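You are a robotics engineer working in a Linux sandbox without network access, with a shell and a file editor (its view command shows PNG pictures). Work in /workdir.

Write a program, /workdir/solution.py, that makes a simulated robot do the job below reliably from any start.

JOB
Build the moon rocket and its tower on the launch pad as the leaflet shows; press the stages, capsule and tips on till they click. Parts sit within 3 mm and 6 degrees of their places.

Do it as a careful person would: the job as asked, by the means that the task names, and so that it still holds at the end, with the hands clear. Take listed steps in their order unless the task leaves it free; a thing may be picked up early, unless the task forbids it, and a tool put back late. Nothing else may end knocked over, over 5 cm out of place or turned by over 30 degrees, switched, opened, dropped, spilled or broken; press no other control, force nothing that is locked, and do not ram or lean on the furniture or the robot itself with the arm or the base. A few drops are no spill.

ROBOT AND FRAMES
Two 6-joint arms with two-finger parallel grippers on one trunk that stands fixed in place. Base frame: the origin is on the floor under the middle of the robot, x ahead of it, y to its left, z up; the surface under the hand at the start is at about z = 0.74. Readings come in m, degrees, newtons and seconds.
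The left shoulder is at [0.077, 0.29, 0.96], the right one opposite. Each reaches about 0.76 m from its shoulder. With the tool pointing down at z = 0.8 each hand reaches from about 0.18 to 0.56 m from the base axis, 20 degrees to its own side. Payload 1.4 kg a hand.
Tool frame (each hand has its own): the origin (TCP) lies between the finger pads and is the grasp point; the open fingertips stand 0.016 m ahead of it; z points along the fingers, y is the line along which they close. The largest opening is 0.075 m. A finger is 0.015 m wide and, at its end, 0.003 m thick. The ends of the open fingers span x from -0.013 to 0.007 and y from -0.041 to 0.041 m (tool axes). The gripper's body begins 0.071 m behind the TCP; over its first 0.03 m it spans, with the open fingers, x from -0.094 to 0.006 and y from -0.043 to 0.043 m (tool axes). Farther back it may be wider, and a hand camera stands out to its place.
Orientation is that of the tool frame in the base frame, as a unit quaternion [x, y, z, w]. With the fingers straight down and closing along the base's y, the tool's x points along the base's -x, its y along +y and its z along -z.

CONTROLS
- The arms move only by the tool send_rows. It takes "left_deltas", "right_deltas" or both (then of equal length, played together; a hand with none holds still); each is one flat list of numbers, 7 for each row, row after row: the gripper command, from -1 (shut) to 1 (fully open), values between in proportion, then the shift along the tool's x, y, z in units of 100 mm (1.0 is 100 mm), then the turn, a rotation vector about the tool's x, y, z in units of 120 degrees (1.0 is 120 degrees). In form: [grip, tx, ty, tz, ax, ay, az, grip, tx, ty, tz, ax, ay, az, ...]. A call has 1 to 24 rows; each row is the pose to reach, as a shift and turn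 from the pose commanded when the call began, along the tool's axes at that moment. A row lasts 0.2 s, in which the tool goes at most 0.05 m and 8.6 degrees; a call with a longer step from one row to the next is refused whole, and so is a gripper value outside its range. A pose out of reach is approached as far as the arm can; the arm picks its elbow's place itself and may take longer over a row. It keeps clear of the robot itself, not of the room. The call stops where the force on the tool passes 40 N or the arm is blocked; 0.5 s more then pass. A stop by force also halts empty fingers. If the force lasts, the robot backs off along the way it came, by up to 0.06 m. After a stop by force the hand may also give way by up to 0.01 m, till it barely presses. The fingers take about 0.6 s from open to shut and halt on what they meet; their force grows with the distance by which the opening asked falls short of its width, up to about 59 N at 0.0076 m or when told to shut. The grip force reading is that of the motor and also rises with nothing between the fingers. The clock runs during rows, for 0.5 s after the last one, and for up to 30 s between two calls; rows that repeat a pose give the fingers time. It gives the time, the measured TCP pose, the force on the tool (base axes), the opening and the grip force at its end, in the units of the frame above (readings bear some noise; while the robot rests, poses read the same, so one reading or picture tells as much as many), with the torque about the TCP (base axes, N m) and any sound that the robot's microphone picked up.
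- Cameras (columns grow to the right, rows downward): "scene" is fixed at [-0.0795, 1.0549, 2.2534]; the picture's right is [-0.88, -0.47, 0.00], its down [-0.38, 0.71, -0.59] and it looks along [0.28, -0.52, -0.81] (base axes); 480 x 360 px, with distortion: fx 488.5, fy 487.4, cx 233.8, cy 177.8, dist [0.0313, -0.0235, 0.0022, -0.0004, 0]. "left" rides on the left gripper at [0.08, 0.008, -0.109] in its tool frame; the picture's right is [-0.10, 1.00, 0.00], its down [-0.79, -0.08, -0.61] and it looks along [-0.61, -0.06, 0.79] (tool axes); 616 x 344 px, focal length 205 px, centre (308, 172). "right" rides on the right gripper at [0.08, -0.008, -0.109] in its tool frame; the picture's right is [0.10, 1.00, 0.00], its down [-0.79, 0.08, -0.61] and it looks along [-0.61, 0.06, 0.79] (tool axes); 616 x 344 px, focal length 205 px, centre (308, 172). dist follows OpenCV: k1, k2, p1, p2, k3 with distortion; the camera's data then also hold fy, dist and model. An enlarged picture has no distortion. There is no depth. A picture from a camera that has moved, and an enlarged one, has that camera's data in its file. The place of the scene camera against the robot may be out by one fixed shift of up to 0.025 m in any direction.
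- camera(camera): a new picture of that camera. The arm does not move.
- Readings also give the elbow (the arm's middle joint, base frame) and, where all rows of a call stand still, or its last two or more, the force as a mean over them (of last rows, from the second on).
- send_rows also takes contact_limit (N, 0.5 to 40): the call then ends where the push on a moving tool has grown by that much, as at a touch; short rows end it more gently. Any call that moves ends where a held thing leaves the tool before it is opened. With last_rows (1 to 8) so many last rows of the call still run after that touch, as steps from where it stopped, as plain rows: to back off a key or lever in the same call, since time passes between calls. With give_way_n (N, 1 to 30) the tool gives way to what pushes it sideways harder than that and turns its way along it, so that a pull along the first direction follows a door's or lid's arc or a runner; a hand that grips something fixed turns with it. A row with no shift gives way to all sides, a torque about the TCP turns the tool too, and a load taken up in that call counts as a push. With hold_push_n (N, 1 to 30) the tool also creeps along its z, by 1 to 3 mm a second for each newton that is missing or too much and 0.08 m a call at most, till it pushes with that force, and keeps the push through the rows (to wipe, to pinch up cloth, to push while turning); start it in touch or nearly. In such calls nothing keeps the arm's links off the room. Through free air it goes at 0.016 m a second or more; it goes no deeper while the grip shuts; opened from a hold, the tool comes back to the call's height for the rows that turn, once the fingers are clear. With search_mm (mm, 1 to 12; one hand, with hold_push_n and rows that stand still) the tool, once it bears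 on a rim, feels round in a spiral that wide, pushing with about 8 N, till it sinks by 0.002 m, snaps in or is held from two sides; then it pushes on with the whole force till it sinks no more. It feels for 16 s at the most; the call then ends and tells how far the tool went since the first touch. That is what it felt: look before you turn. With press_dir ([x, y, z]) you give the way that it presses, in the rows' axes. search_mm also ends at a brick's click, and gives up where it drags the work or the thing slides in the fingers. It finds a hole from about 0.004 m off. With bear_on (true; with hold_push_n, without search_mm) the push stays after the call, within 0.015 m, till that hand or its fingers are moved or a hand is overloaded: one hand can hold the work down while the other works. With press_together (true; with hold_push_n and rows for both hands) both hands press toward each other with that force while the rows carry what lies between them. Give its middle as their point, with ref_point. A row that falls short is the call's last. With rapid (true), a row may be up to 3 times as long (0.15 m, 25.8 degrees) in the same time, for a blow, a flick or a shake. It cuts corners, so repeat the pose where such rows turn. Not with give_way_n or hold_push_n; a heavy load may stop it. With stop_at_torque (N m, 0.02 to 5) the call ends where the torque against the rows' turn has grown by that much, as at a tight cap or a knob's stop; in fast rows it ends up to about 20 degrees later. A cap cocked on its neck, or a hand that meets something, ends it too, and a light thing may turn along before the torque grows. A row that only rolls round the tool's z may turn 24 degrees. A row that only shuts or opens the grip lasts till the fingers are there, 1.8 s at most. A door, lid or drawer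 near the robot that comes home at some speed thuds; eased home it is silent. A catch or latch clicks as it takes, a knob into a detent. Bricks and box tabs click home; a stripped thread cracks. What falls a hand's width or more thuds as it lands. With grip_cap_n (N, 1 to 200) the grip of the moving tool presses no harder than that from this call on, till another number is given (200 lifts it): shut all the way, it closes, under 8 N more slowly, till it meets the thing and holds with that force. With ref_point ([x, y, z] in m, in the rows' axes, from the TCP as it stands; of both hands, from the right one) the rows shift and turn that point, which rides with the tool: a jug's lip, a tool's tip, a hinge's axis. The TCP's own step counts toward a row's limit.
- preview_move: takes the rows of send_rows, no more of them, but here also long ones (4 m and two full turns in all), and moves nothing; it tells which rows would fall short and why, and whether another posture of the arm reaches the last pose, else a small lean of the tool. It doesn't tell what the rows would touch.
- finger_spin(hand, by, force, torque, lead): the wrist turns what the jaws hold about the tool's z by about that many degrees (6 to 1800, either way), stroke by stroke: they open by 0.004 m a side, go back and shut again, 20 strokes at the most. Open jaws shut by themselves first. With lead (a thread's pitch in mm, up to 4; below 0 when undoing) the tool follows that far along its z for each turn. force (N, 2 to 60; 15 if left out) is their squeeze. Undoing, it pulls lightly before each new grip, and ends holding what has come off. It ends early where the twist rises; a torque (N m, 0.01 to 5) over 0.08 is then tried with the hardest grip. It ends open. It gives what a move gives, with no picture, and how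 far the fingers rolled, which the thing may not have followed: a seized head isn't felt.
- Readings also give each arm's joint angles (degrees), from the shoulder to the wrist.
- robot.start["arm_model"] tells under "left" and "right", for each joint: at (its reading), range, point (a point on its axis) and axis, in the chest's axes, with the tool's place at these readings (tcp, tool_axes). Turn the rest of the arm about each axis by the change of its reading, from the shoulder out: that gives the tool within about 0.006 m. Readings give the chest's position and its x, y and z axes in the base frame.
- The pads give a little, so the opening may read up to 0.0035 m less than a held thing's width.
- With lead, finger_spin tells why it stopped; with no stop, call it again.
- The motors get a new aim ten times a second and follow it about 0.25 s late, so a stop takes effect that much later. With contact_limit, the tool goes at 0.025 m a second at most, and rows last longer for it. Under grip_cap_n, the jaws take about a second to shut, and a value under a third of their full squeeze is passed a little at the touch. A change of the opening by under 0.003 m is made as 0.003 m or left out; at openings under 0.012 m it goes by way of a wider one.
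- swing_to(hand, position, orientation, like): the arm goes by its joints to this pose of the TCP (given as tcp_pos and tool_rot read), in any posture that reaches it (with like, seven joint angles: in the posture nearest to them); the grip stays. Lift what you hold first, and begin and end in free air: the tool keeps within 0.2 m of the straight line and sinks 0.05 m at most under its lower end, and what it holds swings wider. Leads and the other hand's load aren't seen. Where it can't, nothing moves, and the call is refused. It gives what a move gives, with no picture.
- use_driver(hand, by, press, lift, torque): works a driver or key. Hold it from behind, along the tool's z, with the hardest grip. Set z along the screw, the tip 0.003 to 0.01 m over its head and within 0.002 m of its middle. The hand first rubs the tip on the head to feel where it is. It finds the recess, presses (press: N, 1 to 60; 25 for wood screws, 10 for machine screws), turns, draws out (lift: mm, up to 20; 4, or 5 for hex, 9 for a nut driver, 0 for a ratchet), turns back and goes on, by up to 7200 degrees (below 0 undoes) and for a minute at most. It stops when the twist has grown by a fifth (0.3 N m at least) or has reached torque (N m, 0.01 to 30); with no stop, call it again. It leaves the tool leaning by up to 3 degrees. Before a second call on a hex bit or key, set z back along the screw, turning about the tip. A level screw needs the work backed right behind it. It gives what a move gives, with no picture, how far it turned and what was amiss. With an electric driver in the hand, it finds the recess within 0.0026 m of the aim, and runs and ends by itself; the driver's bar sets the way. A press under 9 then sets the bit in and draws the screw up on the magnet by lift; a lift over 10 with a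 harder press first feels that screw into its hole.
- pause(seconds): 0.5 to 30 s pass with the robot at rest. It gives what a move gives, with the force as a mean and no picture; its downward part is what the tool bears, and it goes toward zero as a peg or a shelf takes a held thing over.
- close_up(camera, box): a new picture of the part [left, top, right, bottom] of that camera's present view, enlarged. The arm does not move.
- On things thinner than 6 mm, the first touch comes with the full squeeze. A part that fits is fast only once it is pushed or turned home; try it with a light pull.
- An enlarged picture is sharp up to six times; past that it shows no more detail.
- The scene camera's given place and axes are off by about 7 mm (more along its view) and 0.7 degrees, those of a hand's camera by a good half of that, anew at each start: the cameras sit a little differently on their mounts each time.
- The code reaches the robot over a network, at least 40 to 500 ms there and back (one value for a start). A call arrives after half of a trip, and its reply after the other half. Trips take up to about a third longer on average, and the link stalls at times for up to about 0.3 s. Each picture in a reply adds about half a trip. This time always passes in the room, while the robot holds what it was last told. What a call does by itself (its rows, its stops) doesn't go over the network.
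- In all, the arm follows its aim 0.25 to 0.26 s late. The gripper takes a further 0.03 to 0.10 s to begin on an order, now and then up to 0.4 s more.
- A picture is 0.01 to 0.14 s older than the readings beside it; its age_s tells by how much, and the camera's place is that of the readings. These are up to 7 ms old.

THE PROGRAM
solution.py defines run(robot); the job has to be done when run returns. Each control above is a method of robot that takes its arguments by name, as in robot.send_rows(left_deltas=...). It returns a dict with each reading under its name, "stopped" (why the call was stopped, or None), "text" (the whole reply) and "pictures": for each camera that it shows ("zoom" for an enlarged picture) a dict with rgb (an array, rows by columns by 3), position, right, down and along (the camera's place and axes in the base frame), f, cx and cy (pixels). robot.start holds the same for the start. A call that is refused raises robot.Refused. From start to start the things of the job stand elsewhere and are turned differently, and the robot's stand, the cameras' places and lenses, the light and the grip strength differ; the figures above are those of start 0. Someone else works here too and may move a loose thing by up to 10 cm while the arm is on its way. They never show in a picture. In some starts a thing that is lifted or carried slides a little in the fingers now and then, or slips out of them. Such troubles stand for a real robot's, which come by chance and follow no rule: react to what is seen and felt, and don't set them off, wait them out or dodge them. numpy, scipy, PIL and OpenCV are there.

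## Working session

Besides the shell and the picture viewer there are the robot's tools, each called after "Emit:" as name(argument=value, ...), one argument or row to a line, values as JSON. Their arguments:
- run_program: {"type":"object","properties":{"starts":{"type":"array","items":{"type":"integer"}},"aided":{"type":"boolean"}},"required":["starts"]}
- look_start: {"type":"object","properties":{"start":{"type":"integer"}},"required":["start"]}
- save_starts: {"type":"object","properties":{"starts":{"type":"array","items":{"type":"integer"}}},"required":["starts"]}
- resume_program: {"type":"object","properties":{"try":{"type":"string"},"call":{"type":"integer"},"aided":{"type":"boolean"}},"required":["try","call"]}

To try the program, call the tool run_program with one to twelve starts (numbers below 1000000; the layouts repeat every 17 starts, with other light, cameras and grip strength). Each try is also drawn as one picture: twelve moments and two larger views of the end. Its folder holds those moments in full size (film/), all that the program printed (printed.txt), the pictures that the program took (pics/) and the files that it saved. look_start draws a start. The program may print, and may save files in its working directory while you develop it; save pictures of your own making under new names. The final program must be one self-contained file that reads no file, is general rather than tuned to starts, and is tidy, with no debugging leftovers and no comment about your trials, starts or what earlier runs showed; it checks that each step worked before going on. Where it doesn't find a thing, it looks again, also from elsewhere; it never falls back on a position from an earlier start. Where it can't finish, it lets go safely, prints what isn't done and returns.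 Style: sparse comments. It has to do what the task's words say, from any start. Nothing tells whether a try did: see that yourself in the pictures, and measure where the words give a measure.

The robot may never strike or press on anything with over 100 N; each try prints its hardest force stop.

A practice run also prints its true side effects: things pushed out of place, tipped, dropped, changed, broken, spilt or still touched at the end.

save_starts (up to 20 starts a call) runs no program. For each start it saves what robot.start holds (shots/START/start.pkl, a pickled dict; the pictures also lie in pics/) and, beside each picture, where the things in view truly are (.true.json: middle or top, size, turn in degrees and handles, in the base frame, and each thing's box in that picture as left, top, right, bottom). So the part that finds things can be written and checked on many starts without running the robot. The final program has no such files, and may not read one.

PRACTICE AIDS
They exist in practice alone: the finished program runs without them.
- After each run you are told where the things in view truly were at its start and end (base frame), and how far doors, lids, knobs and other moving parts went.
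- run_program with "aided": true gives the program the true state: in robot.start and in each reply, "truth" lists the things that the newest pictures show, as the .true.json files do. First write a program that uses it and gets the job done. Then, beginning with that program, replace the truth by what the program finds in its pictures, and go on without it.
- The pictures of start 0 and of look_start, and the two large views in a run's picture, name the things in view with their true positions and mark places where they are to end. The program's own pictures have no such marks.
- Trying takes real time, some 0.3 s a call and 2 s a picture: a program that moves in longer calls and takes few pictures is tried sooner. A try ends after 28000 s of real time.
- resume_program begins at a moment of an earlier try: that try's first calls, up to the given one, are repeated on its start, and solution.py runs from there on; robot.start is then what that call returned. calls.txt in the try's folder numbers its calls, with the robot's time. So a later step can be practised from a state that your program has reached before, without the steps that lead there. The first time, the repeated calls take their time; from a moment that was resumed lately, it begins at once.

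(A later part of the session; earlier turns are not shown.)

```bash
cd /workdir/dev; cat plan.py; cat parts.py
```

```text
from find import *
from arm import *

TRUNK = Shape().box(-200, 140, -420, 420, 0, 950, False).done()
BACK, LIFT = 0.05, 0.018
HOP = 1.0


def hand_spheres():
    """Rows of x, y, z and radius in the tool's frame, and the side to which the opening moves the sphere."""
    rows = []
    for z in (16, 12.5, 9, 5, 1, -3, -8, -13, -19, -26, -34, -43, -53, -62):
        thick = np.interp(z, (-55, -12.5, 16), (25.5, 7.7, 2.9)) / 2
        far = np.interp(z, (-52, -45, -35, -25, -15, -5, 5, 17.5), (-95, -80, -61, -48, -37, -28, -19, -8))
        for t in np.linspace(0, 1, 4 if z > 10 else 6):
            r = max(1.45, thick * (1 - 0.5 * t))
            rows += [((6 - r) * (1 - t) + (far + r) * t, side * r, z, r, side / MM) for side in (-1, 1)]
    rows += [(x, y, -79, 15, 0) for x in np.linspace(-83, -5, 5) for y in np.linspace(-32, 32, 4)]
    rows += [(-44, 0, z, 36, 0) for z in range(-110, -200, -28)] + [(x, 0, -125, 15, 0) for x in (0, 20, 40, 60)]
    return np.array(rows + [(x, y, z, 20, 0) for x, z in ((80, -119), (91, -137)) for y in (-14, 14)]) * MM


HAND = hand_spheres()
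LIMB_RADII = np.array([50, 42, 42, 42, 42, 47, 35, 35, 35, 35, 35]) * MM


def hand_points(T, opening):
    columns = np.concatenate([T[..., :3, :], T[..., :3, 1:2] * np.asarray(opening)[..., None, None] / 2], -1)
    return np.swapaxes(columns @ np.c_[HAND[:, :3], np.ones(len(HAND)), HAND[:, 4]].T, -1, -2)


def limb_points(arm, q):
    """Centres of spheres along the forearm and the wrist."""
    F = arm.cal.base() @ np.stack(frames(arm.hand, q + arm.cal.p[6:12])[2:5:2])
    forearm = [(0, 0, 0)] + [(-FORE_OFF, 0, z) for z in np.linspace(0.04, FORE, 5)]
    return np.concatenate([apply(F[0], forearm), apply(F[1], np.outer(np.linspace(-0.07, 0.07, 5), EX))], -2)


class Space:
    """The room and the bodies in it, as obstacles."""

    def __init__(self, room, bodies):
        self.room = room
        self.bodies = [(shape, inv(T), P.min(0), P.max(0)) for shape, T in bodies for P in [apply(T, shape.points)]]

    def clearance(self, P, radii, most=0.02, floor=2.5):
        """The least distance of each set of spheres; that from the floor counts so many times, or not at all."""
        radii = radii + np.zeros(P.shape[1])
        lows, highs = P - radii[:, None] - most, P + radii[:, None] + most
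        d = np.minimum((P[..., 2] - self.room.floor(P, 0.003) - radii) * floor, most) if floor else np.full(P.shape[:2], most)
        lowest, highest = lows.min((0, 1), initial=9), highs.max((0, 1), initial=-9)
        for shape, back, low, high in self.bodies:
            if (lowest < high).all() and (highest > low).all():
                near = lows[..., 2] < high[2]
                for k in (0, 1):
                    near &= (lows[..., k] < high[k]) & (highs[..., k] > low[k])
                i, j = np.divmod(np.flatnonzero(near), len(radii))
                if len(i):
                    d[i, j] = np.minimum(d[i, j], shape.distance(apply(back, P[i, j])) - radii[j])
        return d.min(-1)

    def hand(self, T, opening, **options):
        opening = np.broadcast_to(opening, len(T))
        return np.concatenate([self.clearance(hand_points(T[k:k + 200], opening[k:k + 200]), HAND[:, 3], **options)
                               for k in range(0, len(T) + 1, 200)])

    def along(self, arm, qs):
        """Clearance of the whole arm and of what it holds, at each set of joint angles."""
        T, options = arm.tool(qs), dict(most=0.03, floor=1)
        d = np.minimum(self.hand(T, max(arm.opening, arm.width), **options), self.clearance(limb_points(arm, qs), LIMB_RADII, **options))
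        if arm.held:
            d = np.minimum(d, self.clearance(apply(T @ arm.hold, arm.held.kind.skin), 0.0, **options))
        return d

    def route(self, arm, goal):
        """Joint angles to pass on a free way to the goal; None if there is none."""
        ends, rng = np.array([arm.q, goal]), np.random.default_rng(1)
        T = arm.tool(ends)
        tight = self.along(arm, ends) - 0.001
        vias = [[q] for q in ends]
        for q, Te, out in zip(ends, T, vias):
            for height in (0.04, 0.09, 0.16):
                out += [arm.joints(shift(z=height) @ Te), arm.joints(shift(z=height / 2) @ Te @ shift(z=-height / 2))]
            out += [q + (rad([0, -10, 90, 70, 0, 0]) - q) * (0, k, k, k, k, 0) for k in (0.3, 0.6, 1)]
            out += [q + rng.normal(rad([0, -12, -8, 0, 0, 0]), rad([15, 10, 12, 15, 15, 25])) for _ in range(8)]
        known = {}

        def slack(a, b):
            if (id(a), id(b)) not in known:
                qs = np.linspace(a, b, int(np.abs(b - a).max() / rad(2.5)) + 2)
                apart = norm(arm.tool(qs)[:, None, :3, 3] - T[:, :3, 3], axis=2) + 0.05 * np.abs(qs[:, None] - ends).max(2)
                known[id(a), id(b)] = (self.along(arm, qs) - np.minimum((tight + 0.15 * apart).min(1), 0.025)).min()
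            return known[id(a), id(b)]

        ways = [[vias[0][0], a, b, vias[1][0]] for a, b in product(*vias) if min(joint_room(a), joint_room(b)) >= 0]
        ways.sort(key=lambda way: norm(np.diff(way, axis=0) * (1, 1, 1, 0.6, 0.5, 0.4), axis=1).sum())
        for least in (0, -0.006):
            for way in ways:
                if all(slack(way[k], way[k + 1]) >= least for k in (0, 2, 1)):
                    return way[1:]
        return None


class Holds:
    """Ways to hold a kind of part: poses of the tool in the part's frame, with the width and a cost for each."""

    def __init__(self, kind, found):
        self.kind, (self.H, self.width, self.cost) = kind, map(np.array, zip(*found))
        self.spins = turn(2, np.linspace(0, 2 * np.pi, kind.fold or 24, endpoint=False))


def gripping(kind, grips, steepest, on_pad=((-1, 6), (-1, 11)), askew=()):
    """A grip is (x, y, lowest z, highest z, direction of closing, width, heights to aim at, cost), in mm and degrees."""
    found = []
    for x, y, low, high, closing, width, heights, cost in grips:
        line = np.array([(x, y, z) for z in np.arange(low + 0.25, high, 0.5)]) * MM
        for z, tilt, (across, depth) in product(heights, np.arange(-steepest, steepest + 1, 7.5), on_pad):
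            H = shift(x * MM, y * MM, z * MM) @ turn(2, rad(closing - 90)) @ turn(1, rad(180 + tilt)) @ shift(-across * MM, 0, -depth * MM)
            u, _, w = apply(inv(H), line).T / MM
            touch = 0.5 * ((u > -8) & (u < 5.5) & (w > -10) & (w < 16)).sum()
            if touch >= min(6, (high - low) / 2):
                found.append((H, width * MM, cost + 0.5 * np.exp((6 - touch) / 3) + 0.04 * max(0, depth - 9) * abs(np.sin(rad(tilt)))))
    for angle, side, tilt, (across, depth) in product(askew, (-1, 1), (0, 15, -15, 30, -30, 37.5, -37.5, -45, -52.5), on_pad[1:]):
        for A in turn(0, rad([side * angle, side * angle + 180])):
            P = kind.shape.points[np.abs(kind.shape.points[:, 0]) < 1e-6]
            along = P @ A[:3, 1]
            middle = (P[along < along.min() + 1e-4].mean(0) + P[along > along.max() - 1e-4].mean(0)) / 2
            H = shift(*middle) @ A @ turn(1, rad(90 + tilt)) @ shift(-across * MM, 0, -depth * MM)
            found.append((H, np.ptp(along), 0.5 + 0.04 * depth))

    def fits(H, width, _):
        P = hand_points(H @ shift(z=-np.array([0, 0.01, 0.025])), width + 0.001)
        return (kind.shape.distance(P) - HAND[:, 3] > 0.006 * (HAND[:, 4] == 0)).all()
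    return Holds(kind, [hold for hold in found if fits(*hold)])


def bearing(kind, height, width, most_tilt, most_lean=0):
    """The fingertips stand on a ledge at either side of the part."""
    found = []
    for tilt, lean in product(*(np.arange(-most, most + 1, 7.5) for most in (most_tilt, most_lean))):
        H = turn(0, rad(lean)) @ turn(1, rad(180 + tilt))
        ends = apply(H, [(-0.0066, 0, 0.016), (0.0054, 0, 0.016)])
        lowest = np.average(ends, 0, np.exp(-ends[:, 2] / 0.002))
        found.append((shift(*height * MM * EZ - lowest) @ H, width * MM, 0.6 * (tilt / min(most_tilt, 30)) ** 2))
    return Holds(kind, found)


HOLDS = {holds.kind: holds for holds in (
    gripping(TAIL, [(0, 0, 0, 48, c, 44, (28, 38), 0.001 * abs(c)) for c in (-50, -25, 0, 25, 50)], 90),
    gripping(FIN, [(0, y, 12, top, c, 4, (top - 18, top - 10), 0) for y, top in ((-2, 54), (6, 46), (14, 36)) for c in (0, 180)], 52.5),
    gripping(BOOSTER, [(0, 17, 12, 122, c, 25, (100, 112), 0) for c in (0, 180)] + [(0, 0, 12, 122, 90, 59, (35, 75, 95, 112), 0.15)]
             + [(0, 0, 12, 122, 90 + c, 25 + 34 * np.cos(rad(c)), (35, 70, 105), 0.5 + abs(c) / 40) for c in (-16, -8, 8, 16)], 90),
    gripping(FIRST, [(0, 0, 10, 84, 90, 44, (45, 62, 75), 0), (0, 0, 84, 108, 90, 24, (92, 99), 0.1)], 105),
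    gripping(YOKE, [(0, 0, 0, 14, c, 44, (7, 9, 11), 0.005 * abs(c - 90)) for c in (75, 90, 105)], 52.5),
    gripping(TIP, [(0, 0, 0, 14, 90, 25, (7, 9, 11), 0)], 157.5, ((-1, 6), (-1, 11), (-1, 13)), (67, 90)),
    gripping(SECOND, [(0, 0, 26, 46, 90, 35, (36, 40), 0), (0, 0, 0, 14, 90, 44, (7, 10), 0.15)], 157.5, askew=(65, 90)),
    gripping(CAPSULE, [(0, 0, 0, 11, 90, 35, (5.5, 7, 9), 0)], 157.5, ((-1, 6), (-1, 11), (1, 14)), (90,)),
    gripping(SPIKE, [(0, 0, 0, 16, 90, 15, (8, 11), 0)], 157.5, ((-1, 6), (-1, 11), (-1, 13), (2.5, 13), (-5, 13)), (75, 90)),
    gripping(TOWER, [(0, 0, 0, 170, 90, 22, (115, 140, 158), 0)], 90))}
LEDGES = {holds.kind: holds for holds in (
    bearing(FIRST, 84, 27, 45), bearing(TIP, 32, 8, 7.5, 22.5), bearing(SECOND, 46, 19, 45),
    bearing(CAPSULE, 27, 9.5, 45), bearing(SPIKE, 19.5, 10, 30, 15))}
LEANS = {TIP: (7, 14, 21), SPIKE: (4, 8), CAPSULE: (10, 20, 30), SECOND: (7, 14)}


class Planner:
    """Chooses the arm and hold that take a part to its seat, by way of free spots on the mat where needed."""

    def __init__(self, arms, holds, spaces):
        self.arms, self.kind, self.holds, self.spaces = arms, holds.kind, holds, spaces

    def rate(self, poses, step=None, among=True, rise=None):
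        """The cost of each arm's being at each of the part's poses with each hold, at the step's seat or else on the table."""
        holds, around = self.holds, self.spaces[None]
        rise, tight, press, care = (rise or step.rise, 0.0025, 0.3 * step.clicks, 1) if step else (LIFT, 0.004, 0, 0.4)
        cost = np.full((len(poses), len(self.arms), len(holds.H)), np.inf)
        level = poses[:, 2, :3] @ holds.H[:, :3, 1].T
        i, j = np.nonzero((poses[:, 2, :3] @ holds.H[:, :3, 2].T < -0.25) & (np.abs(level) < 0.55) & among)
        T = poses[i] @ holds.H[j]
        lowest = T[:, 2, :3] @ HAND[:, :3].T + T[:, 2, 3:] + np.outer(T[:, 2, 1] * holds.width[j] / 2, HAND[:, 4]) - HAND[:, 3]
        keep = lowest.min(1) > around.room.floor(poses[i, :3, 3], -0.03) - 0.002
        i, j, T = i[keep], j[keep], T[keep]
        q = np.array([arm.joints(T) for arm in self.arms])
        keep = (joint_room(q) > rad(5)).any(0)
        i, j, T, q, free = i[keep], j[keep], T[keep], q[:, keep], np.full(keep.sum(), 1.0)
        for up, back, widen in ((0, 0, 0.004), (0, 0, 0), (0, 0.015, 0.004), (0, 0.04, 0.004), (LIFT, 0, 0)):
            free = np.minimum(free, around.hand(shift(z=up) @ T @ shift(z=-back), holds.width[j] + widen))
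            keep = free > -0.003
            i, j, T, q, free = i[keep], j[keep], T[keep], q[:, keep], free[keep]
        for a, arm in enumerate(self.arms):
            room = leeway(arm.hand, np.array([q[a], arm.joints(T @ shift(z=-BACK)), arm.joints(shift(z=rise) @ T)])).min(0)
            k = np.nonzero(room > rad(4))[0]
            limbs = limb_points(arm, q[a, k])
            wide = np.minimum(self.spaces[arm].clearance(limbs, LIMB_RADII, floor=1),
                              self.spaces[arm, 'robot'].hand(T[k], holds.width[j[k]], floor=0))
            lever = norm(limbs[:, 5, :2] - poses[i[k], :2, 3], axis=1)
            foot = inv(holds.H[j[k]] @ arm.eye)[:, :3, 3]
            cramped = 1.5 * np.exp(-free[k] / tight) + 3 * (free[k] < 0.0003) + 3 * (free[k] < -0.0012)
            cramped += np.where(wide > 0.004, np.exp(-np.abs(wide) / 0.005), np.inf)
            strained = (1.2 + 0.8 * care) * np.exp((rad(36) - q[a, k, 2]) / rad(7)) + 0.8 * np.exp((rad(4) - room[k]) / rad(7))
            slanted = 2 * level[i[k], j[k]] ** 2 + 0.3 * (1 + T[k, 2, 2]) + press * (lever / 0.1) ** 2
            blind = 2 * care * np.maximum(0, T[k, 2, :3] @ arm.eye[:3, 2] + 0.4)
            blind += 1.5 * (foot[:, 1] < -0.76 * foot[:, 2]) * (step is not None and rise == step.rise)
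            cost[i[k], a, j[k]] = cramped + strained + slanted + blind
        return cost.reshape(len(poses), -1)

    def spots(self, count):
        space = self.spaces[None]
        P = lattice(space.room.low + 0.03, space.room.high - 0.025, 0.01, MAT_Z + 0.012).reshape(-1, 3)
        free = space.clearance(P[:, None], 0.0, 0.08, 0)
        between = np.mean([arm.cal.base()[:3, 3] + BASE[arm.hand] for arm in self.arms], 0) + 0.32 * EX
        worth = np.where(free > norm(self.kind.shape.high[:2]) * 0.75 + 0.014, free - 0.2 * norm((P - between)[:, :2], axis=1), -np.inf)
        out = []
        while len(out) < count and worth.max() > -np.inf:
            out.append((*P[np.argmax(worth), :2], MAT_Z))
            worth[norm(P - P[np.argmax(worth)], axis=1) < 0.045] = -np.inf
        return out

    def stopovers(self, spot, rest):
        """For each way to rest at the spot: the costs of picking up and of setting down, and the poses to set down."""
        kind, spins, upright = self.kind, self.holds.spins, rest[2, 2] > 0.99
        yaws = np.arange(0, 2 * np.pi / (kind.fold or 24) - 0.01 if upright else 6.28, rad(22.5 if upright else 30))
        states = shift(*spot) @ turn(2, yaws) @ rest
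        free = self.spaces[None].clearance(apply(states, kind.skin) + EZ * 0.001, 0.0, floor=0)
        out = []
        for state, room in zip(states[free > 0.008], free[free > 0.008]):
            poses = state @ spins
            pick = self.rate(poses) + np.exp(-room / 0.006)
            place = pick + upright * 10 * np.exp(-15 * (kind.shape.high - kind.shape.middle)[:2].min() / kind.shape.middle[2])
            for lean in LEANS.get(kind, ()) if upright else ():
                for side in (-1, 1):
                    tipped = turn(1, rad(side * lean))
                    leaning = shift(z=-apply(tipped, kind.shape.points)[:, 2].min()) @ state @ spins @ tipped
                    flat = (side * self.holds.H[:, 0, 2] > 0.7) & (place.min(0).reshape(len(self.arms), -1).min(0) > 1)
                    place = np.vstack([place, self.rate(leaning, among=flat) + 0.8 * (lean / LEANS[kind][-1]) ** 2])
                    poses = np.concatenate([poses, leaning])
            out.append((pick.min(0), place.min(0), poses[place.argmin(0)], state))
        return out

    def fees(self, shunned):
        """What it costs to take each hold with each arm; more where a move like it has failed."""
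        fee = HOP + np.tile(self.holds.cost, (len(self.arms), 1))
        for move in shunned:
            apart = norm(logr(move.H[:3, :3].T @ self.holds.H[:, :3, :3]), axis=1)
            fee[self.arms.index(move.arm)] += 1.2 * np.exp(-apart / rad(25))
        return fee.ravel()

    def visit(self, T, step, shunned=()):
        """The best way to get at a part that stays on its seat."""
        poses = T @ self.holds.spins
        cost = self.rate(poses, step, rise=0.004) + self.fees(shunned)
        k, a, j = np.unravel_index(np.argmin(cost), (len(poses), len(self.arms), len(self.holds.H)))
        return Move(self.arms[a], self.holds.H[j], self.holds.width[j], poses[k], None, None, cost.min()) if cost.min() < np.inf else None

    def turned(self, T):
        """All the poses in which the part looks the same."""
        lying = not self.kind.fold and abs(T[2, 2]) < 0.99
        return (frame_z(T[:3, 2], -EZ, T[:3, 3]) if lying else T) @ self.holds.spins

    def access(self, T, step=None):
        """What the best hold on the part costs where it is."""
        return (self.rate(self.turned(T), step) + self.fees(())).min()

    def plan(self, T, seat, step, shunned=(), taker=None):
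        """The first move: arm, hold, the part's pose as it is taken and as it is left, and how it will rest.

        With a taker, the planner for things as they stand now, the part is only put by for a later step."""
        kind, spins = self.kind, self.holds.spins
        fee, start, end = self.fees(shunned), (taker or self).rate(self.turned(T)), self.rate(seat @ spins, step)
        stops = [(np.full(len(fee), np.inf), end.min(0), (seat @ spins)[end.argmin(0)], None)]
        batches = [(spot, kind.rests[0]) for spot in self.spots(10)] + [(spot, rest) for rest in kind.rests[1:2] for spot in self.spots(4)]
        for k in range(len(batches) + 1):
            pick, place, onward = np.array([s[0] for s in stops]), np.array([s[1] for s in stops]), np.r_[0, [np.inf] * (len(stops) - 1)]
            for _ in range(3):
                onward[1:] = (pick + fee + (place + onward[:, None]).min(0)).min(1)[1:]
            onward[0] = np.inf if taker else 0
            total = start.min(0) + fee + (place + onward[:, None]).min(0)
            if k == len(batches) or total.min() < 2.1 + (0.9 + 0.1 * k) * (k > 2):
                break
            stops += self.stopovers(*batches[k])
        best = np.argmin(total)
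        if np.isinf(total[best]):
            return None
        stop = stops[np.argmin(place[:, best] + onward)]
        a, j = divmod(best, len(self.holds.H))
        taken = self.turned(T)[np.argmin(start[:, best])]
        return Move(self.arms[a], self.holds.H[j], self.holds.width[j], taken, stop[2][best], stop[3], total[best])

    def way_out(self, arm):
        """A move that leaves the part on the mat as it now sits in the fingers."""
        self.arms, self.holds = [arm], Holds(self.kind, [(inv(arm.hold), arm.width + 0.001, 0)])
        stops = [(place[0] + 0.7 * k + 3 * norm((state - arm.tool())[:2, 3]), end[0], state) for k, rest in enumerate(self.kind.rests[:2])
                 for spot in self.spots(5) for _, place, end, state in self.stopovers(spot, rest)]
        cost, end, state = min(stops, key=lambda s: s[0], default=(np.inf, None, None))
        return Move(arm, self.holds.H[0], arm.width, None, end, state, cost) if cost < np.inf else None


class Move:
    def __init__(self, arm, H, width, start, end, rest, cost):
        self.arm, self.H, self.width, self.start, self.end, self.rest, self.cost = arm, H, width, start, end, rest, cost
from shapes import *
from functools import lru_cache, reduce
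from itertools import product

UPWARD, DOWNWARD, OUTWARD = (0, 1), (0, -1), (1, 0)
PINS = [(x, y) for x in (-36, 36) for y in (-17, 17)]
SOCKET = (78, 50)


def square(x, y, half):
    return [(x - half, y - half), (x + half, y - half), (x + half, y + half), (x - half, y + half)]


def peg(radius, foot, top, chamfer):
    return [(radius, foot), (radius, top - chamfer), (radius - chamfer, top)]


def pad_shape():
    s = Shape().box(-99.4, 99.4, -74.7, 74.7, -15.4, 0).box(-11, 11, -5.1, 5.1, 0, 10.5).circle(28.1, 0, UPWARD)
    for at in PINS:
        s.lathe([(4, 0), (4, 11.4)], at)
    for y in (-66, 66):
        s.line((-99, y, 0), (99, y, 0), EZ)
    return s.prism(square(*SOCKET, 15.85), 2, 0, 13.6).loop(square(*SOCKET, 11.4), 13.6)


def tail_shape():
    def whole(P):
        return (np.abs(P[:, 0]) > 2.3) | (P[:, 2] < 18)
    s = Shape().lathe([(22, 0), (22, 48)], keep=whole).circle(22, 8, OUTWARD).circle(19.9, 48, UPWARD, keep=whole)
    for y in (-1, 1):
        for x in (-2.25, 2.25):
            s.line((x, y * 21.9, 18), (x, y * 21.9, 48), y * EY).line((x, y * 21.9, 48), (x, y * 19, 48), EZ, step=0.6)
        s.line((-2.25, y * 21.9, 18), (2.25, y * 21.9, 18), y * EY, step=1)
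    return s


def fin_shape():
    s = Shape().prism([(-13.1, 0), (26, 0), (26, 22.7), (-1.6, 55), (-13.1, 55)], 0, -2, 2)
    s.lathe([(4, 18), (4, 35)], (0, -22), keep=lambda P: P[:, 1] < -18.6).box(-2, 2, -19, -13, 18, 35, False)
    for x in (-1, 1):
        for z, n in ((18, -EZ), (35, EZ)):
            s.line((2 * x, -18.5, z), (2 * x, -13.1, z), x * EX, n, step=1)
    return s


def booster_shape():
    s = Shape()
    for y in (-17, 17):
        s.lathe([(11, 0), (7.5, 12), (12.5, 12), (12.5, 122), *peg(6, 122, 137, 1.5)], (0, y))
    return s.box(-2.5, 2.5, -5, 5, 30, 40, False).box(-2.5, 2.5, -5, 5, 92, 102, False)


def first_shape():
    s = Shape().lathe([(17.2, 0), (18.8, 1.6), (18.8, 10), (22, 10), (22, 84), *peg(12, 84, 110, 2)])
    return s.circle(22, 30.5, OUTWARD).circle(22, 37, OUTWARD)


def yoke_shape():
    s = Shape().lathe([(22, 0), (22, 14)]).hole(13.8, 14)
    for at in PINS:
        s.lathe([(12.5, 0), (12.5, 4)], at).hole(7.7, 4, at)
        s.solid([(*p, z) for k in (0.5, 0.72) for p in square(*k * np.array(at), 2.5) for z in (0, 4)])
    return s


def tip_shape():
    return Shape().lathe([(12.5, 0), (12.5, 13), (10.7, 21.2), (7, 29), (1.2, 35)]).circle(7.2, 0, DOWNWARD)


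def second_shape():
    s = Shape().lathe([(22, 0), (22, 14), (17.5, 26), (17.5, 46), *peg(8, 46, 55, 1)])
    return s.circle(17.5, 34, OUTWARD).circle(17.5, 38, OUTWARD).circle(13.2, 0, DOWNWARD)


def capsule_shape():
    return Shape().lathe([(17.5, 0), (17.5, 11), (7.5, 27), *peg(3.5, 27, 34, 1)])


def spike_shape():
    return Shape().lathe([(7.5, 0), (7.5, 16), (4, 21), (1, 31)], smooth=30).circle(4.5, 0, DOWNWARD)


def tower_shape():
    return Shape().box(-11, 11, -11, 11, 0, 170)


FIN_STAND = Shape().box(-8.7, -2.9, -7.8, 26, 0, 10.2).box(2.9, 8.7, -7.8, 26, 0, 10.2).done()
MAT_PEGS = reduce(lambda s, at: s.lathe([(4, 0), (4, 9)], at), product((177, 212), (580, 670)), Shape()).done()
TOWER_STAND = Shape().box(-16, 16, -16, 16, 0, 13.5).done()

FINGER_OUTER = [(5.4, 2.9, 16), (6, 7.7, -12.5), (5.9, 25.5, -55)]
FINGER_INNER = [(5.4, 1.2, 16), (-7.6, 1.2, 20.3), (-24.1, 1.2, 0), (-36.7, 1.5, -20), (-59.2, 4.2, -35)]


@lru_cache(8)
def gripper_shape(width):
    """The fingers as their own camera sees them, and the body behind them."""
    s = Shape().box(-95, 9, -width / MM / 2 - 30, width / MM / 2 + 30, -110, -60, False)
    for side in (-1, 1):
        outer, inner = ((np.array(line) + (0, width / MM / 2, 0)) * (1, side, 1) for line in (FINGER_OUTER, FINGER_INNER))
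        for line in (outer, inner):
            for a, b in zip(line, line[1:]):
                s.line(a, b, EX, step=1.5 if a[2] > -5 else 3)
        face = np.c_[np.full(3, 6), np.full(3, side * width / MM / 2), outer[:, 2]]
        s.solid([*outer[:2], *face[:2], *inner[:3], (-30, side * width / MM / 2, -12)])
        s.solid([*outer[1:], *face[1:], *inner[2:], (-90, side * width / MM / 2, -62), outer[2] - (0, 0, 12)])
    return s.done()
```

```bash
cd /workdir/dev; cat devrun.py; cat seg.py; cat t42.py; cat ed.py
```

```text
"""Development wrapper: tracing, overlays and checkpoints round the real program."""
import os,sys,json,pickle,time,traceback,io
os.environ['OMP_NUM_THREADS']=os.environ['OPENBLAS_NUM_THREADS']='1'
import job as J, arm as A, tools, cv2, numpy as np
from job import *
cv2.setNumThreads(1)
np.set_printoptions(precision=1,suppress=True,linewidth=200)
class Spy:
    def __init__(s,robot): s.robot=robot; s.start=robot.start; s.n=0; s.truth={}; s.Refused=robot.Refused; s.t=0
    def __getattr__(s,name):
        f=getattr(s.robot,name)
        def call(**k):
            s.n+=1; r=f(**k); s.last=r; s.t=r.get('time',s.t)
            if r.get('truth'): s.truth=r['truth']; watch(r['truth'])
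            if name in('send_rows','pause'):
                t=[l for l in r['text'].split('\n') if not l.startswith(('left_','right_','time','chest','left ','right ','stops so far'))]
                if r['stopped'] or t: log('   !!',r['stopped'],t)
                for l in r['text'].split('\n'):
                    if l.startswith(('left','right')) and l[:18] not in TOLD and not l.split(':')[0] in r: TOLD[l[:18]]=1; log('   ??',l[:200])
            return r
        return call
NOW=[None]; OUT=None; SPY=None; CFG={}; SEEN={}; TOLD={}
def watch(truth):
    th=truth if isinstance(truth,list) else truth.get('things',[])
    for t in th:
        if 'centre' in t: SEEN[t['name']]=t
    pad=[t for n,t in SEEN.items() if 'pad' in n]
    for t in th if pad else ():
        if 'centre' not in t: continue
        p=pad[0]; n=t['name']
        if t is p: v=np.r_[np.array(t['centre'])*1000,t['yaw'],t['tilt']]
        else: v=np.r_[turn(2,rad(-p['yaw']))[:3,:3]@(np.array(t['centre'])-p['centre'])*1000,wrap(t['yaw']-p['yaw'],360),t['tilt']]
        flat=any(k in n for k in('fin','tail','pad','tower','yoke','pair'))
        n+=''.join('+-'[int(c<0)] for c in (v[:2] if 'tip' in n else v[:1] if 'pair' in n else v[1:2] if 'fin' in n else ()))
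        if (t is p or NOW[0]==n=='launch tower' or np.abs(v[:2]).max()<100 and v[2]<300) and (n not in TOLD or (np.abs(v-TOLD[n])*(1,1,1,0.7*flat,0.7)).max()>(0.4 if 'tower' in n else 1.9)):
            TOLD[n]=v; log('   true',n,v)
def log(*a):
    print('%4d'%SPY.n,*a,file=OUT,flush=True)
def mm(v): return np.r_[v[:3]*1000,deg(v[3:])] if len(v)==6 else np.asarray(v)*1000
KINDS={k.name:k for k in KIT}; SHAPES={id(k.shape):k.name for k in KIT}
class P(pickle.Pickler):
    def persistent_id(s,o):
        if isinstance(o,Kind): return ('k',o.name)
        if isinstance(o,Step): return ('s',STEPS.index(o))
        if isinstance(o,Spy): return ('r',0)
class U(pickle.Unpickler):
    def persistent_load(s,p): return {'k':lambda:KINDS[p[1]],'s':lambda:STEPS[p[1]],'r':lambda:SPY}[p[0]]()
def wrapm(cls,name,before=None,after=None):
    f=getattr(cls,name)
    def g(*a,**k):
        if before: before(*a,**k)
        r=f(*a,**k)
        if after: after(r,*a,**k)
        return r
    setattr(cls,name,g)
def truth_of(name,near):
    from t4 import NAME
    th=SPY.truth if isinstance(SPY.truth,list) else SPY.truth.get('things',[])
    c=[t for t in th if t['name'] in NAME and NAME[t['name']].name==name]
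    if not c: return ''
    t=min(c,key=lambda t:norm(near-t['centre'])); return 'true %s y%s t%s'%(mm(np.array(t['centre'])-near),t['yaw'],t['tilt'])
def install():
    os.makedirs('ov',exist_ok=True); os.makedirs('ck',exist_ok=True)
    def fitted(r,shape,T,views,*a,depth=2,**k):
        who=sys._getframe(depth).f_code.co_name; name=SHAPES.get(id(shape),'group')
        log('  fit',who,name,'sc %.2f n %d'%(r.score,r.count),'d',mm(gap(T@shift(*shape.middle),r.T@shift(*shape.middle))),'sd',mm(np.sqrt(np.diag(r.cov)))[:3],truth_of(name,apply(r.T,shape.middle)))
        oth=a[2] if len(a)>2 else k.get('others',())
        cv2.imwrite('ov/%04d_%s_%s.jpg'%(SPY.n,who,name.replace(' ','')),tools.draw(views[-1],[(shape,r.T)],1,0.8,oth),[1,80])
        if CFG.get('keep') is True or NOW[0] in CFG.get('keep',()):
            vs=[v.posed(v.T) for v in views]
            for v in vs: v.cache={}
            with open('ov/%04d_%s_%s.pkl'%(SPY.n,who,name.replace(' ','')),'wb') as f: P(f).dump((shape,T,vs,a,k))
    wrapm(J,'fit_pose',after=fitted); wrapm(J,'fit_round',after=lambda r,shape,T,enough,steps,*a:fitted(r,shape,T,*a,depth=3)); wrapm(A,'fit_round',after=lambda r,*a:log('EYE %.2f'%r.score))
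    def ck(job,*a,**k):
        with open('ck/%d.pkl'%SPY.n,'wb') as f: P(f).dump(job)
    def planned(m,pl,T,*a,**k):
        tilt=lambda T:deg(np.arccos(-T[2,2]))*(1 if T[2,0]>0 else -1)
        log('PLAN t%.0f cpu%.0f'%(SPY.t,time.process_time()),pl.kind.name,mm(T[:3,3]),m and '%s cost %.1f w%.0f tilt %.0f->%.0f %s H%s'%(m.arm.hand,m.cost,m.width*1000,tilt(m.start@m.H),tilt((m.start if m.end is None else m.end)@m.H),'visit' if m.end is None else 'seat' if m.rest is None else 'rest %s %.0f'%(mm(m.rest[:3,3]),deg(np.arccos(m.rest[2,2]))),mm(m.H[:3,3])))
    wrapm(Job,'put_by',lambda job,thing,*a:log('PUTBY',thing.kind.name,len(a)))
    wrapm(Job,'advance',ck); wrapm(Planner,'plan',after=planned); wrapm(Planner,'visit',after=planned)
    for n in ('seat','set_down','seek','press_home'): wrapm(Job,n,lambda job,*a,n=n,**k:log(n))
    def at(tag):
        def f(r,arm,T,*a,**k): log('  '+tag,'err',mm(gap(T,arm.tool())),'F',arm.force,'w %.1f'%(arm.width*1000),*([np.array(a[0])[np.argmin(np.array(a[0])[:,2])]] if tag=='push' else []))
        return f
    for n in ('line','settle','push'): wrapm(Arm,n,after=at(n))
    wrapm(Arm,'grip',after=lambda r,arm,*a,**k:log('  grip %.1f -> %.1f'%(arm.opening*1000,arm.width*1000),'f',SPY.last[arm.hand+'_gripper_force']))
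    wrapm(Arm,'travel',after=lambda r,arm,way:arm.doubt==0.5 and log('AIM off',arm.hand,deg(way[-1]-arm.q)))
    wrapm(Job,'go',after=lambda r,job,arm,*a,**k:log('  go',arm.hand,deg(arm.q).round()))
    wrapm(Arm,'recalibrate',after=lambda r,arm,vs:log('  cal n%d'%len(arm.cal.seen),mm(gap(vs[0].T,r[0].T))))
    wrapm(Job,'lower',after=lambda r,job,arm,aim,step:log('LOWER',step.kind.name,r,mm(gap(aim,arm.tool()@arm.hold))))
    wrapm(Job,'search',after=lambda r,job,*a:log('SEARCH',[(t.kind.name,mm(t.T[:3,3]).round(),round(deg(np.arccos(t.T[2,2].clip(-1,1))))) for t in r] if len(r)<5 else len(r),'lost',[t.kind.name for t in job.things if t.lost]))
    if CFG.get('soft') and 'start107' not in os.getcwd():
        hard=Job.press
        Job.press=lambda job,arm,T,p,F,*a:hard(job,arm,T,p,(2,) if job.step.kind is SPIKE and len(F)==3 else F,*a)
    wrapm(Job,'do',lambda job,step:NOW.__setitem__(0,step.kind.name),after=lambda r,job,step:log('DONE',step.kind.name,job.clicked()))
    wrapm(Setback,'__init__',lambda s,*a:log('SETBACK',*a))
def run(robot,main):
    global OUT,SPY
    OUT=open('trace.txt','w'); SPY=Spy(robot)
    if os.path.exists('/workdir/dev/cfg.json'): CFG.update(json.load(open('/workdir/dev/cfg.json')))
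    install(); job=None
    if robot.start.get('time',1)>0.01:
        job=U(open(CFG['resume'],'rb')).load(); SPY.n=int(os.path.basename(CFG['resume'])[:-4])
    try: main(SPY,job,CFG)
    except Exception:
        traceback.print_exc(file=OUT); print(traceback.format_exc()[-400:])
    import resource; log('END t%.0f cpu%.0f mem%.0f'%(SPY.t,time.process_time(),resource.getrusage(0).ru_maxrss/1024))
"""seg.py RUN FROM TO [truth word]"""
import sys,re
run,a,b=sys.argv[1],int(sys.argv[2]),int(sys.argv[3]); word=sys.argv[4] if len(sys.argv)>4 else '@@'
out=[]; last=None
for l in open('/workdir/runs/%s/trace.txt'%run):
    m=re.match(r'\s*(\d+) (.*)',l)
    if not m or not a<=int(m[1])<=b: continue
    t=m[2].strip()
    if t.startswith('cal ') or t.startswith('true ') and word not in t: continue
    if t.startswith('fit '):
        key=(m[1],t.split(' sc ')[0]); sc=float(t.split(' sc ')[1][:4])
        t=re.sub(r' sd \[.*?\]','',t)
        if last and last[0]==key:
            if sc>last[1]+0.005: out[-1]=m[1]+' '+t+' *'; last=(key,sc)
            continue
        last=(key,sc)
    else: last=None
    out.append(m[1]+' '+t)
for l in out: print(re.sub(r'\s+',' ',l).replace('[ ','[').replace(' ]',']')[:170])
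import re,glob,collections
tot=collections.defaultdict(list)
for f in sorted(glob.glob('/workdir/runs/03[3-9]*/trace.txt')):
    y=None; out=[]; n=0
    for l in open(f):
        if 'true launch tower' in l: v=l.split('[')[1].split(']')[0].split(); y=(float(v[0]),float(v[1]),(float(v[3])+45)%90-45)
        m=re.search(r'LOWER (.*) (True|False)',l)
        if m:
            n+=1
            if m[1]=='launch tower' and y: out.append('%.1f,%.1f,%.0f%s'%(y[0]-78,y[1]-50,y[2],m[2][0]))
            if m[2]=='True': tot[m[1]].append(n); n=0
    if out: print(f[14:-10],' '.join(out[:8]),len(out))
for k,v in tot.items(): print(k,len(v),sorted(collections.Counter(v).items()))
def sub(p,pairs):
    s=open(p).read()
    for a,b in pairs:
        assert s.count(a)==1,(p,a,s.count(a)); s=s.replace(a,b)
    open(p,'w').write(s)
```

Emit:
run_program(
  starts=[107,40,41,48,49,50],
  aided=true,
)

```text
start 107: the program ran to its end; ended at 1146 s after 811 calls; force stops 0; side effects: none; picture: runs/043_start107/film.png
truly, at the start (base frame, m): launch pad middle [0.503, 0.145, 0.764], turned 165.0 degrees; tail unit middle [0.298, 0.219, 0.772], turned 88.0 degrees; tail fin middle [0.353, 0.42, 0.775], turned -89.0 degrees; short booster pair middle [0.365, 0.322, 0.816], turned -68.0 degrees; tail fin middle [0.352, 0.495, 0.775], turned -89.0 degrees; short booster pair middle [0.444, 0.416, 0.816], turned -134.0 degrees; booster yoke middle [0.332, -0.011, 0.755], turned -3.0 degrees; launch tower middle [0.552, -0.011, 0.833], turned -89.0 degrees; first stage middle [0.435, 0.545, 0.77], turned -179.0 degrees; red booster tip middle [0.275, -0.193, 0.751], turned -134.0 degrees; red booster tip middle [0.594, -0.145, 0.759], turned -138.0 degrees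; red booster tip middle [0.538, -0.262, 0.751], turned -148.0 degrees; red booster tip middle [0.578, -0.205, 0.759], turned 149.0 degrees; second stage middle [0.519, -0.07, 0.768], turned -47.0 degrees; crew capsule middle [0.312, 0.102, 0.765], turned 71.0 degrees; nose spike middle [0.327, -0.253, 0.749], turned -3.0 degrees
truly, at the end (base frame, m): launch pad middle [0.503, 0.145, 0.764], turned 165.0 degrees; tail unit middle [0.503, 0.145, 0.79], turned -15.0 degrees; tail fin middle [0.493, 0.11, 0.794], turned 165.0 degrees; short booster pair middle [0.468, 0.154, 0.834], turned -15.0 degrees; tail fin middle [0.512, 0.18, 0.794], turned -16.0 degrees; short booster pair middle [0.537, 0.135, 0.834], turned 165.0 degrees; booster yoke middle [0.503, 0.145, 0.895], turned -15.0 degrees; launch tower middle [0.414, 0.117, 0.851], turned -15.0 degrees; first stage middle [0.503, 0.145, 0.859], turned -129.0 degrees; red booster tip middle [0.473, 0.17, 0.91], turned 81.0 degrees; red booster tip middle [0.542, 0.152, 0.91], turned 21.0 degrees; red booster tip middle [0.464, 0.138, 0.91], turned 5.0 degrees; red booster tip middle [0.533, 0.119, 0.91], turned 28.0 degrees; second stage middle [0.503, 0.145, 0.93], turned -159.0 degrees; crew capsule middle [0.503, 0.145, 0.965], turned 176.0 degrees; nose spike middle [0.503, 0.145, 0.991], turned -33.0 degrees

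start 40: the program ran to its end; ended at 1717 s after 1102 calls; force stops 0; side effects: none; picture: runs/043_start40/film.png
truly, at the start (base frame, m): launch pad middle [0.475, 0.132, 0.764], turned -88.0 degrees; tail unit middle [0.241, 0.536, 0.77], turned 32.0 degrees; tail fin middle [0.322, 0.41, 0.775], turned -90.0 degrees; short booster pair middle [0.265, 0.22, 0.816], turned 168.0 degrees; tail fin middle [0.322, 0.485, 0.775], turned -90.0 degrees; short booster pair middle [0.301, 0.651, 0.752], turned -175.0 degrees; booster yoke middle [0.28, 0.041, 0.755], turned -90.0 degrees; launch tower middle [0.512, -0.025, 0.833], turned -90.0 degrees; first stage middle [0.47, 0.507, 0.77], turned 94.0 degrees; red booster tip middle [0.348, -0.211, 0.759], turned 136.0 degrees; red booster tip middle [0.519, -0.104, 0.759], turned -3.0 degrees; red booster tip middle [0.366, -0.017, 0.759], turned -116.0 degrees; red booster tip middle [0.233, -0.089, 0.751], turned 101.0 degrees; second stage middle [0.311, -0.074, 0.768], turned 148.0 degrees; crew capsule middle [0.237, -0.058, 0.761], turned 90.0 degrees; nose spike middle [0.395, -0.166, 0.755], turned -56.0 degrees
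truly, at the end (base frame, m): launch pad middle [0.475, 0.132, 0.764], turned -88.0 degrees; tail unit middle [0.475, 0.132, 0.79], turned -88.0 degrees; short booster pair middle [0.477, 0.096, 0.834], turned 92.0 degrees; tail fin middle [0.439, 0.131, 0.794], turned 91.0 degrees; short booster pair middle [0.474, 0.168, 0.834], turned -88.0 degrees; booster yoke middle [0.475, 0.133, 0.895], turned 92.0 degrees; launch tower middle [0.528, 0.056, 0.851], turned -88.0 degrees; first stage middle [0.475, 0.132, 0.859], turned 82.0 degrees; red booster tip middle [0.46, 0.096, 0.91], turned -160.0 degrees; red booster tip middle [0.491, 0.169, 0.91], turned 68.0 degrees; red booster tip middle [0.457, 0.167, 0.91], turned 85.0 degrees; red booster tip middle [0.494, 0.097, 0.91], turned 14.0 degrees; second stage middle [0.475, 0.132, 0.93], turned 129.0 degrees; crew capsule middle [0.475, 0.132, 0.965], turned -177.0 degrees; nose spike middle [0.475, 0.132, 0.991], turned 51.0 degrees
the fin does not go on; trying again
the booster pair has slipped out of the fingers; trying again
the booster pair is not where it was; trying again

start 41: the program ran to its end; ended at 1410 s after 932 calls; force stops 0; side effects: none; picture: runs/043_start41/film.png
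truly, at the start (base frame, m): launch pad middle [0.463, 0.173, 0.764], turned -1.0 degrees; tail unit middle [0.352, 0.39, 0.772], turned -4.0 degrees; tail fin middle [0.414, 0.383, 0.775], turned -91.0 degrees; short booster pair middle [0.631, 0.238, 0.816], turned 172.0 degrees; tail fin middle [0.416, 0.458, 0.775], turned -91.0 degrees; short booster pair middle [0.347, 0.62, 0.752], turned 154.0 degrees; booster yoke middle [0.427, -0.086, 0.755], turned 141.0 degrees; launch tower middle [0.595, -0.056, 0.833], turned -91.0 degrees; first stage middle [0.589, 0.394, 0.77], turned 2.0 degrees; red booster tip middle [0.618, -0.251, 0.759], turned 50.0 degrees; red booster tip middle [0.596, -0.186, 0.759], turned -153.0 degrees; red booster tip middle [0.389, 0.044, 0.759], turned -95.0 degrees; red booster tip middle [0.401, -0.172, 0.759], turned -176.0 degrees; second stage middle [0.502, -0.231, 0.768], turned -120.0 degrees; crew capsule middle [0.664, -0.158, 0.762], turned 168.0 degrees; nose spike middle [0.377, -0.232, 0.755], turned 156.0 degrees
truly, at the end (base frame, m): launch pad middle [0.463, 0.173, 0.764], turned -1.0 degrees; tail unit middle [0.463, 0.172, 0.79], turned 179.0 degrees; tail fin middle [0.463, 0.208, 0.794], turned -1.0 degrees; short booster pair middle [0.499, 0.172, 0.834], turned 179.0 degrees; tail fin middle [0.462, 0.136, 0.794], turned 179.0 degrees; short booster pair middle [0.427, 0.173, 0.834], turned 179.0 degrees; booster yoke middle [0.462, 0.172, 0.895], turned 179.0 degrees; launch tower middle [0.542, 0.221, 0.851], turned 89.0 degrees; first stage middle [0.463, 0.172, 0.859], turned 66.0 degrees; red booster tip middle [0.499, 0.189, 0.91], turned 149.0 degrees; red booster tip middle [0.498, 0.155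, 0.91], turned 178.0 degrees; red booster tip middle [0.426, 0.156, 0.91], turned 158.0 degrees; red booster tip middle [0.427, 0.19, 0.91], turned 95.0 degrees; second stage middle [0.463, 0.172, 0.93], turned -171.0 degrees; crew capsule middle [0.463, 0.172, 0.965], turned -117.0 degrees; nose spike middle [0.463, 0.172, 0.991], turned -122.0 degrees
the spike has not clicked; trying again

start 48: the program ran to its end; ended at 1727 s after 1062 calls; force stops 0; side effects: none; picture: runs/043_start48/film.png
truly, at the start (base frame, m): launch pad middle [0.422, 0.2, 0.764], turned -90.0 degrees; tail unit middle [0.27, 0.085, 0.772], turned 6.0 degrees; tail fin middle [0.322, 0.46, 0.775], turned -90.0 degrees; short booster pair middle [0.53, 0.252, 0.816], turned -16.0 degrees; tail fin middle [0.322, 0.535, 0.775], turned -90.0 degrees; short booster pair middle [0.54, 0.476, 0.816], turned 3.0 degrees; booster yoke middle [0.549, -0.164, 0.755], turned 102.0 degrees; launch tower middle [0.512, 0.025, 0.833], turned -90.0 degrees; first stage middle [0.42, 0.509, 0.77], turned 108.0 degrees; red booster tip middle [0.636, -0.019, 0.751], turned 75.0 degrees; red booster tip middle [0.434, -0.174, 0.759], turned -84.0 degrees; red booster tip middle [0.52, 0.108, 0.759], turned -144.0 degrees; red booster tip middle [0.292, -0.071, 0.759], turned -127.0 degrees; second stage middle [0.466, 0.328, 0.768], turned -82.0 degrees; crew capsule middle [0.313, -0.135, 0.765], turned 34.0 degrees; nose spike middle [0.569, 0.01, 0.755], turned -85.0 degrees
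truly, at the end (base frame, m): launch pad middle [0.422, 0.2, 0.764], turned -90.0 degrees; tail unit middle [0.422, 0.2, 0.79], turned 90.0 degrees; tail fin middle [0.458, 0.2, 0.794], turned -91.0 degrees; short booster pair middle [0.422, 0.164, 0.834], turned -90.0 degrees; tail fin middle [0.386, 0.2, 0.794], turned 90.0 degrees; short booster pair middle [0.422, 0.236, 0.834], turned -90.0 degrees; booster yoke middle [0.422, 0.2, 0.895], turned 90.0 degrees; launch tower middle [0.472, 0.122, 0.851], turned -90.0 degrees; first stage middle [0.422, 0.2, 0.859], turned 113.0 degrees; red booster tip middle [0.405, 0.164, 0.91], turned 0.0 degrees; red booster tip middle [0.439, 0.164, 0.91], turned -13.0 degrees; red booster tip middle [0.405, 0.236, 0.91], turned 97.0 degrees; red booster tip middle [0.439, 0.236, 0.91], turned 85.0 degrees; second stage middle [0.422, 0.2, 0.93], turned 48.0 degrees; crew capsule middle [0.422, 0.2, 0.965], turned 110.0 degrees; nose spike middle [0.422, 0.2, 0.991], turned -161.0 degrees
the booster pair does not go on; trying again
the first stage is not where it was; trying again

start 49: the program ran to its end; ended at 1329 s after 870 calls; force stops 0; side effects: none; picture: runs/043_start49/film.png
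truly, at the start (base frame, m): launch pad middle [0.394, 0.022, 0.764], turned 169.0 degrees; tail unit middle [0.58, 0.066, 0.772], turned 59.0 degrees; tail fin middle [0.372, 0.31, 0.775], turned -90.0 degrees; short booster pair middle [0.336, 0.26, 0.816], turned -166.0 degrees; tail fin middle [0.372, 0.385, 0.775], turned -90.0 degrees; short booster pair middle [0.555, 0.548, 0.752], turned 156.0 degrees; booster yoke middle [0.344, -0.142, 0.755], turned -48.0 degrees; launch tower middle [0.562, -0.125, 0.833], turned -90.0 degrees; first stage middle [0.488, 0.299, 0.77], turned 79.0 degrees; red booster tip middle [0.493, -0.319, 0.759], turned -98.0 degrees; red booster tip middle [0.611, -0.193, 0.759], turned 14.0 degrees; red booster tip middle [0.511, -0.113, 0.759], turned 122.0 degrees; red booster tip middle [0.315, -0.249, 0.759], turned -14.0 degrees; second stage middle [0.586, 0.148, 0.768], turned 30.0 degrees; crew capsule middle [0.602, -0.25, 0.765], turned 18.0 degrees; nose spike middle [0.509, -0.362, 0.747], turned -41.0 degrees
truly, at the end (base frame, m): launch pad middle [0.394, 0.022, 0.764], turned 170.0 degrees; tail unit middle [0.394, 0.022, 0.79], turned -11.0 degrees; tail fin middle [0.387, -0.013, 0.794], turned 170.0 degrees; short booster pair middle [0.359, 0.029, 0.834], turned 170.0 degrees; tail fin middle [0.4, 0.058, 0.794], turned -9.0 degrees; short booster pair middle [0.429, 0.016, 0.834], turned -10.0 degrees; booster yoke middle [0.394, 0.022, 0.895], turned -10.0 degrees; launch tower middle [0.308, -0.013, 0.851], turned -10.0 degrees; first stage middle [0.394, 0.022, 0.859], turned 62.0 degrees; red booster tip middle [0.355, 0.012, 0.91], turned -79.0 degrees; red booster tip middle [0.362, 0.045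, 0.91], turned 89.0 degrees; red booster tip middle [0.432, 0.032, 0.91], turned 76.0 degrees; red booster tip middle [0.426, -0.001, 0.91], turned -74.0 degrees; second stage middle [0.394, 0.022, 0.93], turned -78.0 degrees; crew capsule middle [0.394, 0.022, 0.965], turned 66.0 degrees; nose spike middle [0.394, 0.022, 0.991], turned 107.0 degrees
the first stage is not where it was; trying again

start 50: the program ran to its end; ended at 1404 s after 892 calls; force stops 0; side effects: none; picture: runs/043_start50/film.png
truly, at the start (base frame, m): launch pad middle [0.547, 0.084, 0.764], turned -143.0 degrees; tail unit middle [0.656, 0.251, 0.772], turned -92.0 degrees; tail fin middle [0.422, 0.31, 0.775], turned -90.0 degrees; short booster pair middle [0.375, 0.143, 0.816], turned -55.0 degrees; tail fin middle [0.422, 0.385, 0.775], turned -90.0 degrees; short booster pair middle [0.644, 0.386, 0.816], turned -35.0 degrees; booster yoke middle [0.344, -0.11, 0.754], turned -99.0 degrees; launch tower middle [0.612, -0.125, 0.833], turned -90.0 degrees; first stage middle [0.496, 0.313, 0.77], turned 162.0 degrees; red booster tip middle [0.368, 0.007, 0.759], turned -174.0 degrees; red booster tip middle [0.44, -0.186, 0.759], turned -58.0 degrees; red booster tip middle [0.538, -0.302, 0.759], turned 1.0 degrees; red booster tip middle [0.401, -0.235, 0.759], turned -149.0 degrees; second stage middle [0.622, -0.206, 0.768], turned -8.0 degrees; crew capsule middle [0.558, -0.365, 0.761], turned 113.0 degrees; nose spike middle [0.555, -0.238, 0.755], turned 5.0 degrees
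truly, at the end (base frame, m): launch pad middle [0.547, 0.084, 0.764], turned -143.0 degrees; tail unit middle [0.547, 0.084, 0.79], turned -143.0 degrees; tail fin middle [0.568, 0.055, 0.794], turned -143.0 degrees; short booster pair middle [0.518, 0.062, 0.834], turned -143.0 degrees; tail fin middle [0.525, 0.113, 0.794], turned 35.0 degrees; short booster pair middle [0.575, 0.106, 0.834], turned -143.0 degrees; booster yoke middle [0.546, 0.084, 0.895], turned 37.0 degrees; launch tower middle [0.515, -0.003, 0.851], turned -52.0 degrees; first stage middle [0.547, 0.084, 0.859], turned 122.0 degrees; red booster tip middle [0.565, 0.119, 0.91], turned 121.0 degrees; red booster tip middle [0.586, 0.092, 0.91], turned -154.0 degrees; red booster tip middle [0.529, 0.049, 0.91], turned -119.0 degrees; red booster tip middle [0.508, 0.076, 0.91], turned 163.0 degrees; second stage middle [0.547, 0.084, 0.93], turned -134.0 degrees; crew capsule middle [0.547, 0.084, 0.965], turned -133.0 degrees; nose spike middle [0.547, 0.084, 0.991], turned -142.0 degrees
```

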